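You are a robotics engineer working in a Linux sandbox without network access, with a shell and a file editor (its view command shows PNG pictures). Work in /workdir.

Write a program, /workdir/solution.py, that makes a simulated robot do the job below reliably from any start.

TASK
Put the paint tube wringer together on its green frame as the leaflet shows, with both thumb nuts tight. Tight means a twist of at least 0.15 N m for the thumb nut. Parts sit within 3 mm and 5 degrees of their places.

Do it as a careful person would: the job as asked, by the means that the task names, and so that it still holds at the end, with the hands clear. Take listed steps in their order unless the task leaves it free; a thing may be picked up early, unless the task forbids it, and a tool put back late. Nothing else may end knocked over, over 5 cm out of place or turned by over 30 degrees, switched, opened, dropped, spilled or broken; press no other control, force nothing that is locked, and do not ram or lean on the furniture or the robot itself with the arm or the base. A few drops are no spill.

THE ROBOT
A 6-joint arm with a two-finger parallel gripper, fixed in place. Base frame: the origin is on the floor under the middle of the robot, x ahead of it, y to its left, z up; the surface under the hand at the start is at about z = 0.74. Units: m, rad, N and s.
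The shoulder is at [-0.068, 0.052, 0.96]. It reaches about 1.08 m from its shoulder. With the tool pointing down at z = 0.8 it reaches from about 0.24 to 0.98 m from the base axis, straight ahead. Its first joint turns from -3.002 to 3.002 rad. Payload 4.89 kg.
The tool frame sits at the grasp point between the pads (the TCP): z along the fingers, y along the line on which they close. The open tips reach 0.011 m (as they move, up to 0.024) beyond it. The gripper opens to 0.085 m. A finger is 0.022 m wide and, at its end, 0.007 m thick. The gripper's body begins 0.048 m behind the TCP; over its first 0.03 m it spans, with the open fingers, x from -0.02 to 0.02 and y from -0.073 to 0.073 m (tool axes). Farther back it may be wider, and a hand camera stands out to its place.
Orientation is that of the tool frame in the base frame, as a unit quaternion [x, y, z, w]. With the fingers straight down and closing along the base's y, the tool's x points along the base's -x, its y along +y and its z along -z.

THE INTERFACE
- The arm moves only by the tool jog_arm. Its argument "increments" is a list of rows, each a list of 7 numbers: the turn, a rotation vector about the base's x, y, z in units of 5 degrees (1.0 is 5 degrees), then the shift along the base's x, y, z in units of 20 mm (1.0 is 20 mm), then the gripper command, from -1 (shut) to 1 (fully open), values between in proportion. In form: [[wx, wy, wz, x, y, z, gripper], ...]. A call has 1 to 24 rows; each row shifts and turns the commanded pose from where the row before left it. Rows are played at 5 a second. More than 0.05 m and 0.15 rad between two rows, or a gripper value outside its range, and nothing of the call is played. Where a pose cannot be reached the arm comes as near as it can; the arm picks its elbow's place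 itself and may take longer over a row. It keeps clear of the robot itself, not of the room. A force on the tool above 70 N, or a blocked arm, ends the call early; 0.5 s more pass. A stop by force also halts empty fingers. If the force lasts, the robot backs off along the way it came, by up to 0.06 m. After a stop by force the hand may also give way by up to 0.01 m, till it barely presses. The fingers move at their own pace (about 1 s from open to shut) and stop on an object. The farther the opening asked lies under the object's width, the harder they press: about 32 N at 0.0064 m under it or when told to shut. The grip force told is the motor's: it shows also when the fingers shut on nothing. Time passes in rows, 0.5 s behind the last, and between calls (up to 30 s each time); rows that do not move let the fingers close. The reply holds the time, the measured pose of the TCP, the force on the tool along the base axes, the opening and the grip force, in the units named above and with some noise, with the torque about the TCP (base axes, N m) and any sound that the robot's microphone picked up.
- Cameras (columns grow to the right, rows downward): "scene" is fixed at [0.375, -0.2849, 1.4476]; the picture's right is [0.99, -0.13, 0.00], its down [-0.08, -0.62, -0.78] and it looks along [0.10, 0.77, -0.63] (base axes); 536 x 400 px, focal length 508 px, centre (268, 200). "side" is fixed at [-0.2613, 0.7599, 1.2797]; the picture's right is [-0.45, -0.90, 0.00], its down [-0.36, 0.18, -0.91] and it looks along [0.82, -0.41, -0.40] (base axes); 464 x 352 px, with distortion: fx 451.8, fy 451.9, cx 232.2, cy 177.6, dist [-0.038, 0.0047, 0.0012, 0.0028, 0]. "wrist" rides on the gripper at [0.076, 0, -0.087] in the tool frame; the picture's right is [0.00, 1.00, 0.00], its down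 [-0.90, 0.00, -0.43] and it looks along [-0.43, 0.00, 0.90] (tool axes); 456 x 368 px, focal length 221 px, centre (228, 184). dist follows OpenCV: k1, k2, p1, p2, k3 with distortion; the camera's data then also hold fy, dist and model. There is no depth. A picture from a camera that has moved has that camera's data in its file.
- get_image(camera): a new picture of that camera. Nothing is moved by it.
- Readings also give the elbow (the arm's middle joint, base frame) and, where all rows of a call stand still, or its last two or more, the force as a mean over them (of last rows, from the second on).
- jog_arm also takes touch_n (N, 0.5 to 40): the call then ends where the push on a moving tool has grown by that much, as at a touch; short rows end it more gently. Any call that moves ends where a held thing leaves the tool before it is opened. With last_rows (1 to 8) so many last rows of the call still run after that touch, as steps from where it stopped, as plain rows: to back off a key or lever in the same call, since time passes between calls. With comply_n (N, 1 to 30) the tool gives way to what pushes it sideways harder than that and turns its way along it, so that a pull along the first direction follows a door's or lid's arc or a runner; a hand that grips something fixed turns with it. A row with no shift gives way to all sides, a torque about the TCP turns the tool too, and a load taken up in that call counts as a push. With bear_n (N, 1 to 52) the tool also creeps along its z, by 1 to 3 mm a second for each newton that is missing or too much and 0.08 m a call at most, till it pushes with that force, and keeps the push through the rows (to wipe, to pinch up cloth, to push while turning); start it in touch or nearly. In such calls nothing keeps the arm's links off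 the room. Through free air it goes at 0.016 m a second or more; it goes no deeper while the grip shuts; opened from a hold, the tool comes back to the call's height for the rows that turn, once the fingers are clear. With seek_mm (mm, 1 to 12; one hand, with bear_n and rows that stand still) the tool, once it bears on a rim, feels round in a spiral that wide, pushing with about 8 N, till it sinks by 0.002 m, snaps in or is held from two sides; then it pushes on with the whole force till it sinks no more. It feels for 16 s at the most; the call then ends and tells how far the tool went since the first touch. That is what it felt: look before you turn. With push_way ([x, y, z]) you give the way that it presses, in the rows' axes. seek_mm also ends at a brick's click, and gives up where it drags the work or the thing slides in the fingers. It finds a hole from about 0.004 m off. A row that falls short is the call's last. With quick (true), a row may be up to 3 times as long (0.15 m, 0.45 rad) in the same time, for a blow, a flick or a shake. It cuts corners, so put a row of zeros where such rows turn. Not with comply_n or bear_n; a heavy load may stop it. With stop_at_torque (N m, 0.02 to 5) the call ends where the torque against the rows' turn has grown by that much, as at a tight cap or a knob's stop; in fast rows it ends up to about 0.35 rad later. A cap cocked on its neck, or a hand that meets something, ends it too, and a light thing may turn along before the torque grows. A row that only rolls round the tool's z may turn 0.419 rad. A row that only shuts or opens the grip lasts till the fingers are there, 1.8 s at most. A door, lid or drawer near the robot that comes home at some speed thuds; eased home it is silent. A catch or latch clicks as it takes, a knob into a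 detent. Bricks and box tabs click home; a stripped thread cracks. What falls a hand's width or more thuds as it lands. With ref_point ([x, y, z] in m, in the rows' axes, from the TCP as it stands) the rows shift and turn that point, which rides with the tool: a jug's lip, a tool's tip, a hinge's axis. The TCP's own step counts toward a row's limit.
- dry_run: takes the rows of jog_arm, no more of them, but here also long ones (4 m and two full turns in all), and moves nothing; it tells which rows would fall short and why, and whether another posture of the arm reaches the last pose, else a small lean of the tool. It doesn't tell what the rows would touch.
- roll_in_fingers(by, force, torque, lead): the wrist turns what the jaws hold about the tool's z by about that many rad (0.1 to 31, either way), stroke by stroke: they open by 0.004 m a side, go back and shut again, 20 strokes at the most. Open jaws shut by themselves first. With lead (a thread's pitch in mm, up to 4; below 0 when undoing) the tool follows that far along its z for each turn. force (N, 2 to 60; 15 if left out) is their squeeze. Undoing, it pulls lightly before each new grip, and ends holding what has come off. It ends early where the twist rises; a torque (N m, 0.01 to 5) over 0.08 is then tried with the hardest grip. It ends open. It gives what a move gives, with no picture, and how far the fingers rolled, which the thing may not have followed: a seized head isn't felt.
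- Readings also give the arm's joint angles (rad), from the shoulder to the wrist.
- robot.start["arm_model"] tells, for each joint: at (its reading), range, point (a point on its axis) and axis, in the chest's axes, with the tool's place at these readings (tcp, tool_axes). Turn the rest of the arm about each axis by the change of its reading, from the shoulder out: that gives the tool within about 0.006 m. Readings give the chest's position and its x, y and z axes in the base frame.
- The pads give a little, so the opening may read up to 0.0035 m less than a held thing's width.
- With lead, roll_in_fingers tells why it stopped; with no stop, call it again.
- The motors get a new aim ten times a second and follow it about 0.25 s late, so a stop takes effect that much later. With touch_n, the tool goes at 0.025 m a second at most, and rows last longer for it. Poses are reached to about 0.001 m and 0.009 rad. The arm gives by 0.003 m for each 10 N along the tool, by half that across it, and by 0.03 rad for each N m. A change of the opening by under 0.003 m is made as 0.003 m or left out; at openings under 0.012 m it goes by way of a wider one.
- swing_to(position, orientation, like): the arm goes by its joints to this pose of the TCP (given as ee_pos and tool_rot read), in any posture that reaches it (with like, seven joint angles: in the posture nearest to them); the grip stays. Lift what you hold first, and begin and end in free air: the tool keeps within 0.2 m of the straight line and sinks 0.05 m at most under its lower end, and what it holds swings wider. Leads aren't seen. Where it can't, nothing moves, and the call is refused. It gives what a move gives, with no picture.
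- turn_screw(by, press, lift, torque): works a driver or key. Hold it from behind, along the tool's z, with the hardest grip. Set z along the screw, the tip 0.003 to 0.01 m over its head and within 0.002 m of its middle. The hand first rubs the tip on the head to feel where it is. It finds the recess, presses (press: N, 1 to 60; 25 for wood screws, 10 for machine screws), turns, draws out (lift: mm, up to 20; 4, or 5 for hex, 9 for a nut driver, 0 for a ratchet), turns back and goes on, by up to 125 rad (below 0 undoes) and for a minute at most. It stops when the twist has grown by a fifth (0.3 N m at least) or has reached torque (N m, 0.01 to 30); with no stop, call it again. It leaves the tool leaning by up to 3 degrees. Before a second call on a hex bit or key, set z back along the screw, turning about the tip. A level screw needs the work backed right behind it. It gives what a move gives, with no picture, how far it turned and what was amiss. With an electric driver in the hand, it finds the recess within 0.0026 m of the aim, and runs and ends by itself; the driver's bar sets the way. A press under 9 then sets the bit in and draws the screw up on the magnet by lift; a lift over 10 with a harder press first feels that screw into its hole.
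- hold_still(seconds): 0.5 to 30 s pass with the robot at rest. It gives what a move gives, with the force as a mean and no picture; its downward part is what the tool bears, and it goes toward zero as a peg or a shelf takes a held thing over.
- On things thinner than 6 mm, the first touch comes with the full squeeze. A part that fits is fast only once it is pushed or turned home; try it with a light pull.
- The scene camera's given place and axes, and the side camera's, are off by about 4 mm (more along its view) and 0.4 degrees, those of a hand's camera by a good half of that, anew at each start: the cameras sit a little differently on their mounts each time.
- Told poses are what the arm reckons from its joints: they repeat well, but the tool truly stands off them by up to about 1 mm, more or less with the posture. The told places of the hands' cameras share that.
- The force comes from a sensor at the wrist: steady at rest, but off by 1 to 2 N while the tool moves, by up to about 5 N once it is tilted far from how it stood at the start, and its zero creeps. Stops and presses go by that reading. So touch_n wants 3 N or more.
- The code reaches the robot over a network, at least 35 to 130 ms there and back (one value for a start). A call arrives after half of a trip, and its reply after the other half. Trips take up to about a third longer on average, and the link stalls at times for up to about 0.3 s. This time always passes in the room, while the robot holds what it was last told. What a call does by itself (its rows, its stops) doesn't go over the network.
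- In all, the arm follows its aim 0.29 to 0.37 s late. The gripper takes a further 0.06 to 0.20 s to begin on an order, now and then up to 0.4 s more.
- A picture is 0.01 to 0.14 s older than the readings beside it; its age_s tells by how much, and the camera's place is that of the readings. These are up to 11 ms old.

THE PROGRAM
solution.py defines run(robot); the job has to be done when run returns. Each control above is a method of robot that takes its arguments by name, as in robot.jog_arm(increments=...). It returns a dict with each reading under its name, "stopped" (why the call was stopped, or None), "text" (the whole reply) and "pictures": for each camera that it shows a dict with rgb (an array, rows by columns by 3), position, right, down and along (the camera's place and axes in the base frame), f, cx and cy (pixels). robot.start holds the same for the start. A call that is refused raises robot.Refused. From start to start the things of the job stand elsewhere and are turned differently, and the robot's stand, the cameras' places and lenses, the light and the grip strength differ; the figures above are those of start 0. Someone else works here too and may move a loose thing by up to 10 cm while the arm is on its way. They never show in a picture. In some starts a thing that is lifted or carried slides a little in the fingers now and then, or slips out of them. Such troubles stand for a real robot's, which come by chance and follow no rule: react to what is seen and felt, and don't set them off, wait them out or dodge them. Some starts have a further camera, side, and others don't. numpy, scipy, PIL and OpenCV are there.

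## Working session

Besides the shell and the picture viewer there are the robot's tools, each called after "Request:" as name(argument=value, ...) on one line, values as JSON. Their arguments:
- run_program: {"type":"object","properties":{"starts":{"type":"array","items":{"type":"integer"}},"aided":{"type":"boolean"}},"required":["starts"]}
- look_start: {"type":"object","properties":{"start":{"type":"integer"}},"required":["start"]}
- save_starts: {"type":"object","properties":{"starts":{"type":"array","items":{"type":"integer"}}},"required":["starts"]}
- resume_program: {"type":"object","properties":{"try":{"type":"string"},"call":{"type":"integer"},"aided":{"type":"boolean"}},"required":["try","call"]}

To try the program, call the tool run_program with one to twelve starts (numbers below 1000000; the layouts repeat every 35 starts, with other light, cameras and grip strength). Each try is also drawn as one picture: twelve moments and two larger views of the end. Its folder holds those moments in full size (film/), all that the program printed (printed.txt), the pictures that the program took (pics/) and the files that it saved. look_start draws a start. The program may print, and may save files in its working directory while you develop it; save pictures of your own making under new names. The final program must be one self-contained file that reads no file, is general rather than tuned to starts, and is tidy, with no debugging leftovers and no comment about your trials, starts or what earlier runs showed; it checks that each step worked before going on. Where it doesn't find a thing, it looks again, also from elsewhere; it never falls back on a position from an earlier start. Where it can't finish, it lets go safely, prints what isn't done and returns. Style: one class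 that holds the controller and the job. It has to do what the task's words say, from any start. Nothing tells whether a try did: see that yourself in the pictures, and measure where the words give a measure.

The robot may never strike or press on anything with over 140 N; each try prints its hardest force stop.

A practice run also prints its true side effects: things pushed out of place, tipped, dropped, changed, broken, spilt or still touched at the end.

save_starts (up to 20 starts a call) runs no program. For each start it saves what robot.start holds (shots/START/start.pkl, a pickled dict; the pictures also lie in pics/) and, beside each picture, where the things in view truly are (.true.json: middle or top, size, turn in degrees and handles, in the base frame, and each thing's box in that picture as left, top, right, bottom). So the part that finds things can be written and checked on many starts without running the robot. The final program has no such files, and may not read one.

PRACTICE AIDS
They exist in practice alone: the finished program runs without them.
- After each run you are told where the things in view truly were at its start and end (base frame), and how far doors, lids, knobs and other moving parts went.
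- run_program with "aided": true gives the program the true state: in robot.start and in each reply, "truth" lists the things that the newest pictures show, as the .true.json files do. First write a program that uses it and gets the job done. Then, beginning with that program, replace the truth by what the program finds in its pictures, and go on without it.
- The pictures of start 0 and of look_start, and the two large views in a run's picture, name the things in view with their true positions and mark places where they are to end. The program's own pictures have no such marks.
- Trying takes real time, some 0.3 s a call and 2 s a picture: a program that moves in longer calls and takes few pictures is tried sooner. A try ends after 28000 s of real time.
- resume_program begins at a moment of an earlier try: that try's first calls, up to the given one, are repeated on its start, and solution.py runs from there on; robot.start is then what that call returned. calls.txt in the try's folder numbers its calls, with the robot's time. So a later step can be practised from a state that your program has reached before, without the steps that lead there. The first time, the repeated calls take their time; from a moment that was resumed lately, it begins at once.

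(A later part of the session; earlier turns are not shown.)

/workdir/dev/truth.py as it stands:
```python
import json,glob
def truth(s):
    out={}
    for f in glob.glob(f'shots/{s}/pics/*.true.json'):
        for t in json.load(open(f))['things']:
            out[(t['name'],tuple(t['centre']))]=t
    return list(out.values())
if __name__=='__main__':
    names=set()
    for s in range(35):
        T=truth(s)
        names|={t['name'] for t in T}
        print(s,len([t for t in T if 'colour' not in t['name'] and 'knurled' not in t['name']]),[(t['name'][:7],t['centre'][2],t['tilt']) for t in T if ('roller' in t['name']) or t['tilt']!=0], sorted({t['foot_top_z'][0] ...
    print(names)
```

```bash
cd /workdir; python3 - <<'E'
import sys; sys.path.insert(0,'dev')
from truth import truth
for s in range(35):
    for t in truth(s):
        if t['name'] in('leaflet','roller rest','wheel disc'): print(s,t)
import pickle,numpy as np
d=pickle.load(open('shots/0/start.pkl','rb'))
p=d['pictures']['scene']
def bp(u,v,z):
    r=p['along']+p['right']*(u-p['cx'])/p['f']+p['down']*(v-p['cy'])/p['f']
    return p['position']+r*(z-p['position'][2])/r[2]
print(bp(323,160,.74),bp(485,233,.74),bp(350,232,.75),bp(440,285,.75))
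E
```

```text
7 {'name': 'roller rest', 'centre': [0.742, 0.403, 0.753], 'size': [0.11, 0.12, 0.026], 'yaw': -45.0, 'tilt': 0, 'foot_top_z': [0.74, 0.766], 'box': [183, 171, 254, 220]}
12 {'name': 'roller rest', 'centre': [0.742, 0.474, 0.753], 'size': [0.11, 0.12, 0.026], 'yaw': -45.0, 'tilt': 0, 'foot_top_z': [0.74, 0.766], 'box': [223, 142, 293, 199]}
14 {'name': 'wheel disc', 'centre': [0.71, 0.12, 0.773], 'size': [0.232, 0.232, 0.066], 'yaw': -90.0, 'tilt': 0, 'foot_top_z': [0.74, 0.806]}
16 {'name': 'wheel disc', 'centre': [0.71, 0.42, 0.773], 'size': [0.232, 0.232, 0.066], 'yaw': -90.0, 'tilt': 0, 'foot_top_z': [0.74, 0.806], 'box': [108, 104, 204, 169]}
26 {'name': 'wheel disc', 'centre': [0.66, 0.07, 0.773], 'size': [0.232, 0.232, 0.066], 'yaw': -90.0, 'tilt': 0, 'foot_top_z': [0.74, 0.806], 'box': [80, 107, 176, 170]}
26 {'name': 'leaflet', 'centre': [0.929, 0.07, 0.873], 'size': [0.42, 0.193, 0.265], 'yaw': -90.0, 'tilt': 0, 'foot_top_z': [0.74, 1.005], 'box': [129, 0, 286, 141]}
28 {'name': 'roller rest', 'centre': [0.742, 0.403, 0.753], 'size': [0.11, 0.12, 0.026], 'yaw': -45.0, 'tilt': 0, 'foot_top_z': [0.74, 0.766], 'box': [281, 177, 353, 225]}
[0.64490167 0.71777135 0.74      ] [0.91697377 0.41596192 0.74      ] [0.63991459 0.44504557 0.75      ] [0.76490815 0.28584743 0.75      ]
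```

```bash
cd /workdir; cat > dev/base.py <<'E'
import pickle
import numpy as np
from scipy.spatial.transform import Rotation as Rot

CAM_P=np.array([0.076,0,-0.087])
def rz(a): return Rot.from_euler('z',a).as_matrix()
def down(yaw,pitch=0.0):
    """tool z down, camera looking toward heading yaw; pitch raises the fingers toward heading"""
    return rz(yaw)@Rot.from_euler('y',-pitch).as_matrix()@np.diag([-1.,1,-1])
class B:
    def __init__(s,robot):
        s.r=robot; s.take(robot.start); s.g=1.0; s.log=[]
    def take(s,o):
        s.o=o; s.p=np.array(o['ee_pos']); s.R=Rot.from_quat(o['tool_rot']).as_matrix(); return o
    def go(s,p=None,R=None,g=None,step=0.04,rstep=0.14,hold=0,**kw):
        p=s.p if p is None else np.array(p,float); R=s.R if R is None else R
        if g is not None: s.g=g
        while True:
            dp=p-s.p; dr=Rot.from_matrix(R@s.R.T).as_rotvec()
            n=max(1,int(np.ceil(max(np.linalg.norm(dp)/step,np.linalg.norm(dr)/rstep))))
            row=[float(x) for x in (*(dr/n/np.radians(5)),*(dp/n/0.02),s.g)]
            m=min(n,24-hold)
            o=s.take(s.r.jog_arm(increments=[row]*m+[[0,0,0,0,0,0,s.g]]*hold,**kw))
            if o['stopped'] or m==n: return o
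    def pic(s,tag='',cam='wrist'):
        o=s.r.get_image(camera=cam)
        p=o['pictures'][cam]
        s.log.append(dict(tag=tag,cam=cam,pic=p,p=s.p.copy(),R=s.R.copy(),truth=o.get('truth'),o={k:v for k,v in o.items() if k!='pictures'}))
        return p
    def save(s): pickle.dump(s.log,open('log.pkl','wb'))
    def cam_at(s,target,dist,yaw,elev):
        """camera looks at target from dist, heading yaw, elev below the horizontal"""
        R=down(yaw,np.pi/2-elev-np.radians(25.5))
        d=np.array([np.cos(yaw)*np.cos(elev),np.sin(yaw)*np.cos(elev),-np.sin(elev)])
        return np.array(target)-d*dist-R@CAM_P,R
E
cat dev/base.py > solution.py; cat >> solution.py <<'E'
def run(robot):
    b=B(robot)
    print([m for m in dir(robot) if not m.startswith('_')])
    yaw=np.radians(45)
    c=np.array([0.84,0.62,0.875]); t=np.array([0.707,-0.707,0])
    for off,dz,d in [(0,0,0.32),(-0.12,0.04,0.19),(0,0.04,0.19),(0.12,0.04,0.19),(0.12,-0.03,0.19),(0,-0.03,0.19),(-0.12,-0.03,0.19)]:
        p,R=b.cam_at(c+t*off+np.array([0.4,0.4,0.82])*dz,d,yaw,np.radians(45))
        o=b.go(p,R); print(p,o['text'], list(o['pictures']))
        b.pic('leaflet')
    b.go([0.6,0.42,1.0],down(yaw))
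    b.pic('top')
    print(b.log[-1]['o'])
    b.save()
E
```

```text
(no output)
```

Request:
run_program(starts=[0], aided=true)

```text
start 0: the program ran to its end; ended at 20 s after 16 calls; force stops 0; side effects: none; picture: runs/004_start0/film.png
truly, at the start (base frame, m): drive roller middle [0.588, 0.182, 0.757], turned 142.0 degrees; upper roller middle [0.468, 0.379, 0.753], turned 164.0 degrees; brass spacer middle [0.578, 0.332, 0.746], turned -65.0 degrees; pressure block middle [0.679, 0.527, 0.747], turned 119.0 degrees; brass spacer middle [0.724, 0.487, 0.746], turned 143.0 degrees; pressure block middle [0.351, 0.534, 0.747], turned -35.0 degrees; bridge plate middle [0.517, 0.571, 0.745], turned -137.0 degrees; thumb nut middle [0.381, 0.33, 0.748], turned 84.0 degrees; thumb nut middle [0.612, 0.571, 0.748], turned 122.0 degrees; teal colour block middle [0.272, 0.668, 0.748], turned -39.0 degrees; knurled knob middle [0.187, 0.739, 0.748], turned -45.0 degrees
truly, at the end (base frame, m): drive roller middle [0.588, 0.182, 0.757], turned 142.0 degrees; upper roller middle [0.468, 0.379, 0.753], turned 164.0 degrees; brass spacer middle [0.578, 0.332, 0.746], turned -65.0 degrees; pressure block middle [0.679, 0.527, 0.747], turned 119.0 degrees; brass spacer middle [0.724, 0.487, 0.746], turned 143.0 degrees; pressure block middle [0.351, 0.534, 0.747], turned -35.0 degrees; bridge plate middle [0.517, 0.571, 0.745], turned -137.0 degrees; thumb nut middle [0.381, 0.33, 0.748], turned 84.0 degrees; thumb nut middle [0.612, 0.571, 0.748], turned 122.0 degrees; roller rest middle [0.778, 0.297, 0.753], turned -45.0 degrees; leaflet middle [0.857, 0.629, 0.873], turned -53.0 degrees
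 0.927]
tool_rot: [-0.377, 0.911, 0.064, 0.157]
wrist_force: [0.3, -0.2, -0.5]
wrist_torque: [0.07, 0.02, 0.02]
width: 0.0852
grip_force: 0.1
joint angles: [0.499, 1.061, 0.0, 0.623, 2.012, 1.478, -0.271]
elbow: [0.382, 0.184, 1.1672]
joints allow a turn about the tool's z of: [3.316, -2.793]
chest position: [0.0, 0.0002, 0.96]
chest axes: [[1.0, 0.0, 0.0], [0.0, 1.0, 0.0], [0.0, 0.0, 1.0]] []
[0.71935289 0.66903289 0.9281098 ] time_s: 16.4
ee_pos: [0.7191, 0.6695, 0.9291]
tool_rot: [-0.378, 0.91, 0.063, 0.157]
wrist_force: [0.0, 0.0, 0.0]
wrist_torque: [0.03, 0.0, 0.02]
width: 0.0852
grip_force: 0.0
joint angles: [0.639, 1.037, 0.0, 0.67, 2.042, 1.525, -0.14]
elbow: [0.349, 0.2232, 1.1769]
joints allow a turn about the tool's z of: [3.142, -2.793]
chest position: [0.0, 0.0003, 0.96]
chest axes: [[1.0, 0.0002, 0.0], [-0.0002, 1.0, 0.0], [0.0, 0.0, 1.0]] []
{'stopped': None, 'text': 'taken', 'taken': '', 'truth': [{'name': 'drive roller', 'centre': [0.588, 0.182, 0.757], 'size': [0.136, 0.042, 0.042], 'yaw': 142.0, 'tilt': 10, 'foot_top_z': [0.728, 0.786]}, {'name': 'upper roller', 'centre': [0.468, 0.379, 0.753], 'size': [0.101, 0.027, 0.027], 'yaw': 164.0, 'tilt': 0, 'foot_top_z': [0.74, 0.767]}, {'name': 'brass spacer', 'centre': [0.578, 0.332, 0.746], 'size': [0.019, 0.024, 0.012], 'yaw': -65.0, 'tilt': 0, 'foot_top_z': [0.74, 0.752]}, {'name': 'pressure block', 'centre': [0.679, 0.527, 0.747], 'size': [0.019, 0.024, 0.014], 'yaw': 119.0, 'tilt': 0, 'foot_top_z': [0.74, 0.754]}, {'name': 'brass spacer', 'centre': [0.724, 0.487, 0.746], 'size': [0.019, 0.024, 0.012], 'yaw': 143.0, 'tilt': 0, 'foot_top_z': [0.74, 0.752]}, {'name': 'pressure block', 'centre': [0.351, 0.534, 0.747], 'size': [0.019, 0.024, 0.014], 'yaw': -35.0, 'tilt': 0, 'foot_top_z': [0.74, 0.754]}, {'name':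 'bridge plate', 'centre': [0.517, 0.571, 0.745], 'size': [0.116, 0.056, 0.01], 'yaw': -137.0, 'tilt': 0, 'foot_top_z': [0.74, 0.75]}, {'name': 'thumb nut', 'centre': [0.381, 0.33, 0.748], 'size': [0.026, 0.026, 0.016], 'yaw': 84.0, 'tilt': 0, 'foot_top_z': [0.74, 0.756]}, {'name': 'thumb nut', 'centre': [0.612, 0.571, 0.748], 'size': [0.026, 0.026, 0.016], 'yaw': 122.0, 'tilt': 0, 'foot_top_z': [0.74, 0.756]}, {'name': 'roller rest', 'centre': [0.778, 0.297, 0.753], 'size': [0.11, 0.12, 0.026], 'yaw': -45.0, 'tilt': 0, 'foot_top_z': [0.74, 0.766]}, {'name': 'leaflet', 'centre': [0.857, 0.629, 0.873], 'size': [0.42, 0.193, 0.265], 'yaw': -53.0, 'tilt': 0, 'foot_top_z': [0.74, 1.005]}]}
```

```bash
cd /workdir; ls -R runs/004_start0 | head -70; cat runs/004_start0/calls.txt; head -20 runs/004_start0/printed.txt; cat > dev/mont.py <<'E'
import sys,pickle,numpy as np,cv2
def mont(ims,cols,out,scale=1.0,labels=None):
    ims=[cv2.resize(cv2.cvtColor(i,cv2.COLOR_RGB2BGR),None,fx=scale,fy=scale,interpolation=cv2.INTER_CUBIC) for i in ims]
    h=max(i.shape[0] for i in ims); w=max(i.shape[1] for i in ims)
    rows=-(-len(ims)//cols); M=np.zeros((rows*h,cols*w,3),np.uint8)
    for k,i in enumerate(ims):
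        if labels: cv2.putText(i,str(labels[k]),(4,16),0,0.55,(0,255,255),1)
        M[k//cols*h:k//cols*h+i.shape[0],k%cols*w:k%cols*w+i.shape[1]]=i
    cv2.imwrite(out,M)
if __name__=='__main__':
    L=pickle.load(open(sys.argv[1],'rb')); idx=eval(sys.argv[2])
    mont([L[i]['pic']['rgb'] for i in idx],int(sys.argv[3]),'v/m.png',float(sys.argv[4]),[f"{i} {L[i]['tag']}" for i in idx])
E
python3 dev/mont.py runs/004_start0/log.pkl "[0,1,2,3]" 2 1.8
```

```text
runs/004_start0:
calls.txt
film
film.png
log.pkl
pics
printed.txt
solution.py

runs/004_start0/film:
00_0s.png
01_0s.png
02_6s.png
03_6s.png
04_6s.png
05_12s.png
06_12s.png
07_20s.png
08_20s.png
09_20s.png
10_20s.png
11_20s.png

runs/004_start0/pics:
000_scene.json
000_scene.png
000_side.json
000_side.png
000_wrist.json
000_wrist.png
002_wrist.json
002_wrist.png
005_wrist.json
005_wrist.png
007_wrist.json
007_wrist.png
009_wrist.json
009_wrist.png
012_wrist.json
012_wrist.png
014_wrist.json
014_wrist.png
016_wrist.json
016_wrist.png
019_wrist.json
019_wrist.png
1 3.9 s jog_arm
2 4.0 s get_image
3 5.9 s jog_arm
4 6.0 s get_image
5 8.0 s jog_arm
6 8.1 s get_image
7 10.1 s jog_arm
8 10.2 s get_image
9 12.2 s jog_arm
10 12.3 s get_image
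11 14.7 s jog_arm
12 14.8 s get_image
13 16.4 s jog_arm
14 16.5 s get_image
15 19.7 s jog_arm
16 19.8 s get_image
['Refused', 'start']
[0.75119289 0.53119289 1.04463368] time_s: 3.9
ee_pos: [0.7519, 0.5306, 1.0458]
tool_rot: [-0.378, 0.91, 0.064, 0.157]
wrist_force: [0.0, -0.4, 0.1]
wrist_torque: [0.05, -0.01, 0.01]
width: 0.0852
grip_force: 0.1
joint angles: [0.471, 0.764, 0.0, 0.869, 1.96, 1.47, -0.3]
elbow: [0.319, 0.1399, 1.267]
joints allow a turn about the tool's z of: [3.316, -2.618]
chest position: [0.0001, 0.0002, 0.96]
chest axes: [[1.0, -0.0001, 0.0], [0.0001, 1.0, 0.0], [0.0, 0.0, 1.0]] []
[0.74735289 0.69703289 0.9855098 ] time_s: 5.9
ee_pos: [0.7461, 0.6883, 0.9868]
tool_rot: [-0.377, 0.91, 0.066, 0.159]
wrist_force: [0.1, -0.2, 0.5]
wrist_torque: [0.03, 0.03, 0.02]
width: 0.0852
grip_force: 0.1
```

View /workdir/v/m.png

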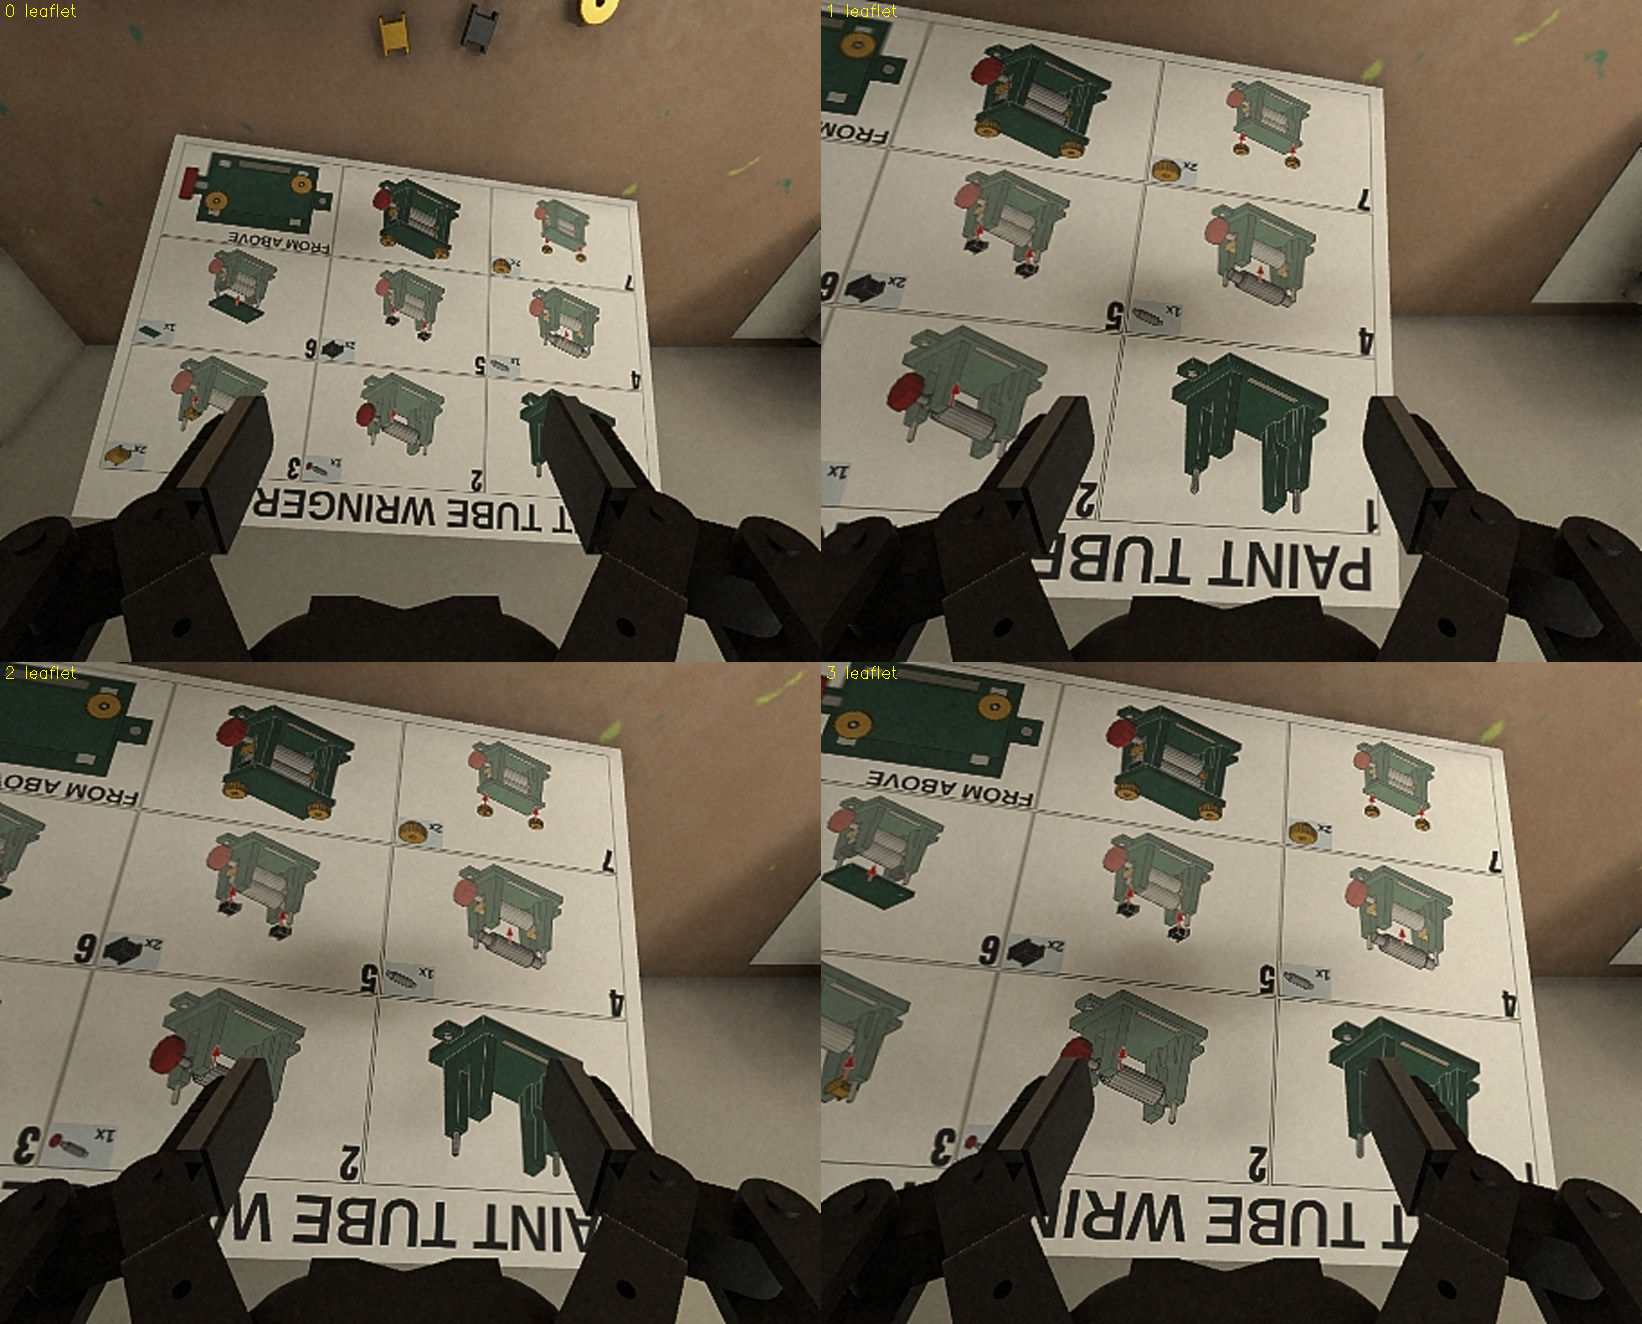

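```bash
cd /workdir; python3 - <<'E'
import pickle,sys,numpy as np
sys.path.insert(0,'dev')
from mont import mont
L=pickle.load(open('runs/004_start0/log.pkl','rb'))
mont([L[i]['pic']['rgb'][:260][::-1,::-1].copy() for i in (4,5,6)]+[L[7]['pic']['rgb'][:260].copy()],2,'v/m.png',2.0)
E
```

```text
(no output)
```

View /workdir/v/m.png

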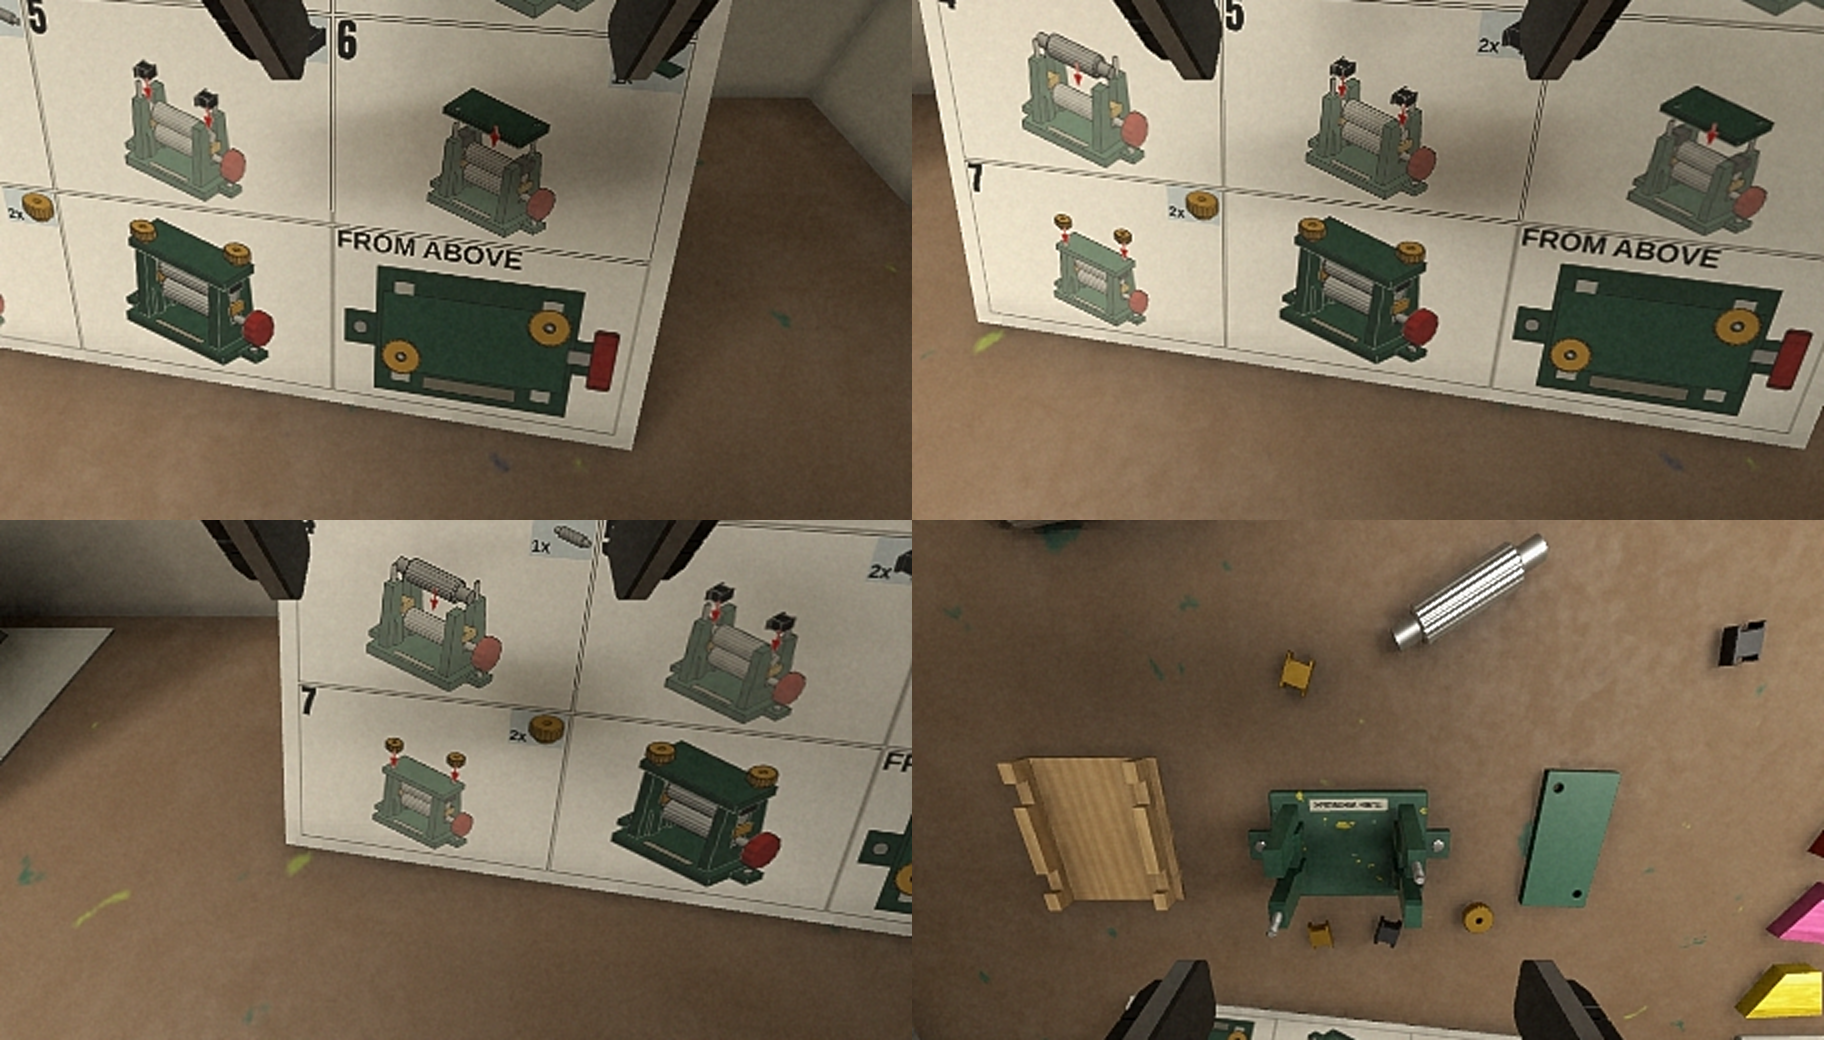

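View /workdir/runs/004_start0/film.png

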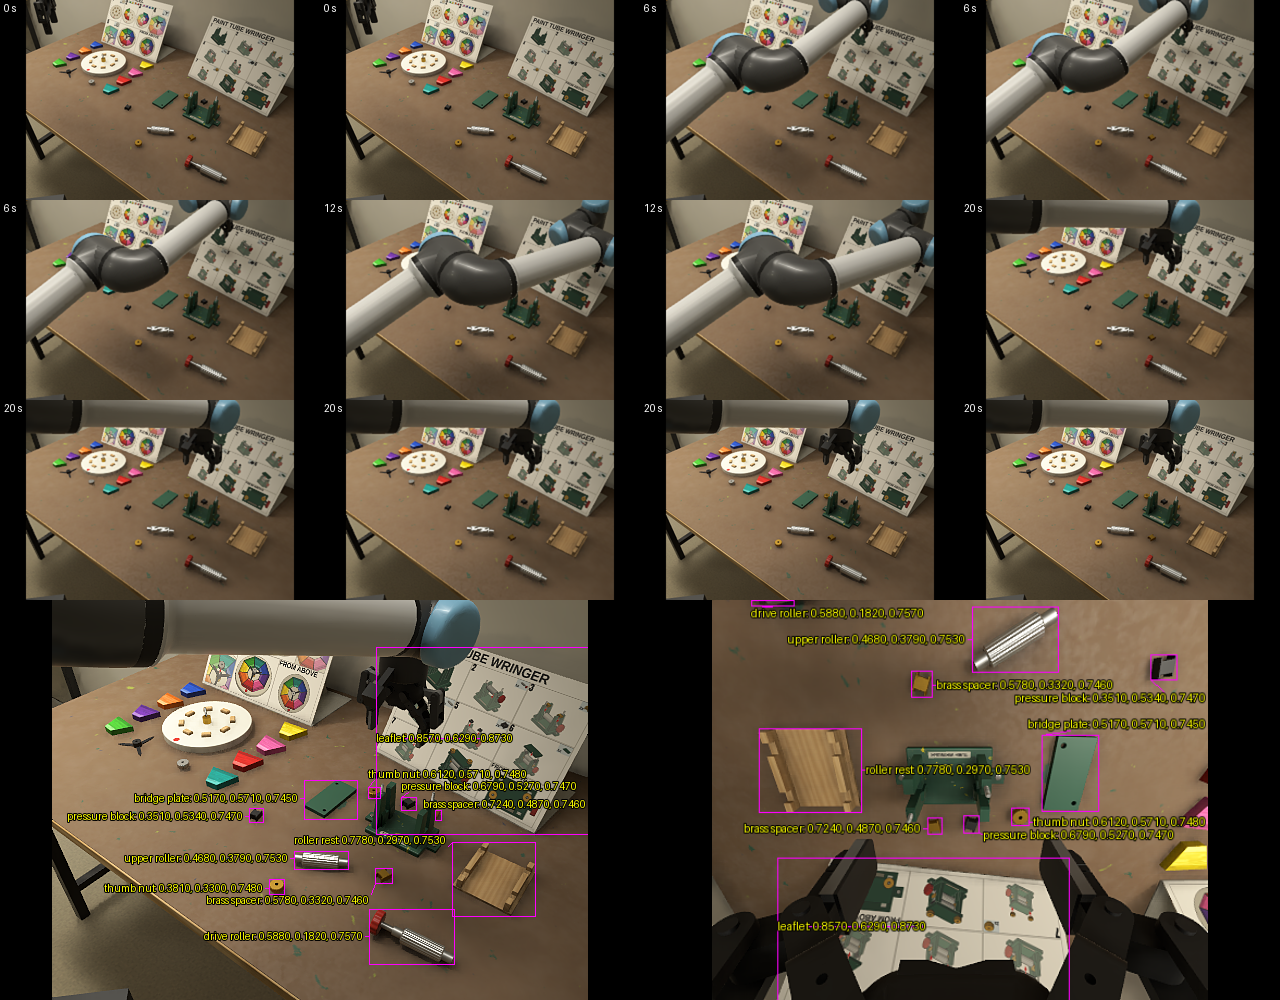

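```bash
cd /workdir; cat dev/base.py > solution.py; cat >> solution.py <<'E'
def run(robot):
    b=B(robot)
    rad=np.radians
    c=np.array([0.641,0.443,0.80])
    b.go([0.55,0.36,1.05],down(rad(45)))
    def view(c,d,yaw,el,tag):
        p,R=b.cam_at(c,d,rad(yaw),rad(el))
        o=b.go(p,R,hold=2); print(tag,np.round(p,3),o['ee_pos'],o['stopped'])
        b.pic(f'{tag} {yaw} {el}')
    for yaw,el,d in [(45,90,0.2),(45,65,0.2),(45,45,0.2),(45,25,0.19),(0,30,0.21),(0,60,0.21),(-45,30,0.22),(-45,60,0.21),(-45,90,0.2),(-90,65,0.21),(-125,70,0.21),(-45,90,0.22),(45,90,0.25),(90,60,0.21),(90,30,0.21),(135,30,0.22),(135,60,0.21),(135,90,0.2),(180,65,0.21),(135,90,0.25),(45,90,0.3)]:
        view(c,d,yaw,el,'frame')
    for name,c in [('drive',[0.588,0.182,0.757]),('upper',[0.468,0.379,0.753]),('spacer',[0.578,0.332,0.746]),('nut',[0.381,0.33,0.748]),('block',[0.351,0.534,0.747]),('plate',[0.517,0.571,0.745])]:
        y0={'drive':52,'upper':74,'spacer':25,'nut':45,'block':55,'plate':133}[name]
        b.go([b.p[0],b.p[1],0.95])
        p,R=b.cam_at(c,0.15,rad(y0),rad(90)); b.go([p[0],p[1],0.95],R)
        if name in('spacer','plate'): b.go([p[0],p[1],0.90],R); b.pic(name)
        if name=='spacer':
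            b.go([p[0],p[1],0.95],R); y0=-65; p,R=b.cam_at(c,0.15,rad(y0),rad(90)); b.go([p[0],p[1],0.95],R)
        view(np.array(c),0.15,y0,90,name)
        view(np.array(c),0.16,y0,65,name)
        if name in('drive','nut','block','upper'): view(np.array(c),0.17,y0,40,name)
    b.save()
E
```

```text
(no output)
```

Request:
run_program(starts=[0])

```text
start 0: the program ran to its end; ended at 119 s after 93 calls; force stops 0; side effects: none; picture: runs/005_start0/film.png
truly, at the start (base frame, m): drive roller middle [0.588, 0.182, 0.757], turned 142.0 degrees; upper roller middle [0.468, 0.379, 0.753], turned 164.0 degrees; brass spacer middle [0.578, 0.332, 0.746], turned -65.0 degrees; pressure block middle [0.679, 0.527, 0.747], turned 119.0 degrees; brass spacer middle [0.724, 0.487, 0.746], turned 143.0 degrees; pressure block middle [0.351, 0.534, 0.747], turned -35.0 degrees; bridge plate middle [0.517, 0.571, 0.745], turned -137.0 degrees; thumb nut middle [0.381, 0.33, 0.748], turned 84.0 degrees; thumb nut middle [0.612, 0.571, 0.748], turned 122.0 degrees; teal colour block middle [0.272, 0.668, 0.748], turned -39.0 degrees; knurled knob middle [0.187, 0.739, 0.748], turned -45.0 degrees
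truly, at the end (base frame, m): drive roller middle [0.588, 0.182, 0.757], turned 142.0 degrees; upper roller middle [0.468, 0.379, 0.753], turned 164.0 degrees; brass spacer middle [0.578, 0.332, 0.746], turned -65.0 degrees; pressure block middle [0.679, 0.527, 0.747], turned 119.0 degrees; brass spacer middle [0.724, 0.487, 0.746], turned 143.0 degrees; pressure block middle [0.351, 0.534, 0.747], turned -35.0 degrees; bridge plate middle [0.517, 0.571, 0.745], turned -137.0 degrees; thumb nut middle [0.381, 0.33, 0.748], turned 84.0 degrees; thumb nut middle [0.612, 0.571, 0.748], turned 122.0 degrees; red colour block middle [0.332, 0.728, 0.748], turned -39.0 degrees; pink colour block middle [0.392, 0.788, 0.748], turned -52.0 degrees; teal colour block middle [0.272, 0.668, 0.748], turned -39.0 degrees; yellow colour block middle [0.453, 0.849, 0.748], turned -42.0 degrees; leaflet middle [0.857, 0.629, 0.873], turned -53.0 degrees; knurled knob middle [0.187, 0.739, 0.748], turned -45.0 degrees; roller rest middle [0.778, 0.297, 0.753], turned -45.0 degrees
frame [0.663 0.465 0.889] [0.662, 0.4656, 0.8882] None
frame [0.634 0.436 0.894] [0.6344, 0.437, 0.8939] None
frame [0.612 0.414 0.885] [0.6124, 0.4139, 0.8848] None
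frame [0.6   0.402 0.862] [0.6, 0.4016, 0.8612] None
frame [0.571 0.443 0.876] [0.5709, 0.4435, 0.8765] None
frame [0.619 0.443 0.901] [0.6182, 0.4426, 0.9006] None
frame [0.585 0.499 0.881] [0.5858, 0.4988, 0.881] None
frame [0.625 0.459 0.901] [0.6252, 0.4587, 0.9011] None
frame [0.663 0.421 0.889] [0.663, 0.4213, 0.8887] None
frame [0.641 0.457 0.903] [0.6414, 0.4563, 0.9027] None
frame [0.644 0.447 0.903] [0.6432, 0.4466, 0.9038] None
frame [0.663 0.421 0.909] [0.6625, 0.4215, 0.9097] None
frame [0.663 0.465 0.939] [0.663, 0.4643, 0.9381] None
frame [0.641 0.421 0.901] [0.6417, 0.421, 0.9014] None
frame [0.641 0.373 0.876] [0.641, 0.3729, 0.8754] None
frame [0.697 0.387 0.881] [0.6966, 0.3876, 0.8818] None
frame [0.657 0.427 0.901] [0.6568, 0.4271, 0.9005] None
frame [0.619 0.465 0.889] [0.6184, 0.4649, 0.8891] None
frame [0.655 0.443 0.903] [0.6553, 0.4437, 0.9025] None
frame [0.619 0.465 0.939] [0.6193, 0.4643, 0.9387] None
frame [0.663 0.465 0.989] [0.662, 0.4654, 0.9894] None
drive [0.607 0.207 0.796] [0.6075, 0.2061, 0.7957] None
drive [0.593 0.188 0.814] [0.5925, 0.188, 0.8151] None
drive [0.573 0.162 0.819] [0.5728, 0.1631, 0.8185] None
upper [0.477 0.409 0.792] [0.4774, 0.4084, 0.7916] None
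upper [0.47  0.386 0.81 ] [0.47, 0.3869, 0.8112] None
upper [0.461 0.355 0.815] [0.4615, 0.3542, 0.8142] None
spacer [0.591 0.304 0.785] [0.5911, 0.3037, 0.7849] None
spacer [0.581 0.325 0.803] [0.5813, 0.3251, 0.8036] None
nut [0.403 0.352 0.787] [0.403, 0.3519, 0.7857] None
nut [0.386 0.335 0.805] [0.3855, 0.3348, 0.8058] None
nut [0.363 0.312 0.81 ] [0.3641, 0.3131, 0.81] None
block [0.369 0.56  0.786] [0.3696, 0.5591, 0.7862] None
block [0.355 0.54  0.804] [0.3546, 0.5404, 0.804] None
block [0.337 0.514 0.809] [0.3374, 0.5135, 0.8081] None
plate [0.496 0.594 0.784] [0.4964, 0.594, 0.7842] None
plate [0.512 0.577 0.802] [0.5117, 0.5764, 0.8028] None
```

```bash
cd /workdir; python3 - <<'E'
import pickle,sys,numpy as np
sys.path.insert(0,'dev')
from mont import mont
L=pickle.load(open('runs/005_start0/log.pkl','rb'))
idx=[0,2,3,4,6,8,14,15,17]
mont([L[i]['pic']['rgb'][60:300,98:358].copy() for i in idx],3,'v/m.png',2.2,[f"{i} {L[i]['tag']}" for i in idx])
idx=range(21,len(L))
mont([L[i]['pic']['rgb'][114:254,128:328].copy() for i in idx],4,'v/m2.png',2.1,[f"{i} {L[i]['tag']}" for i in idx])
E
```

```text
(no output)
```

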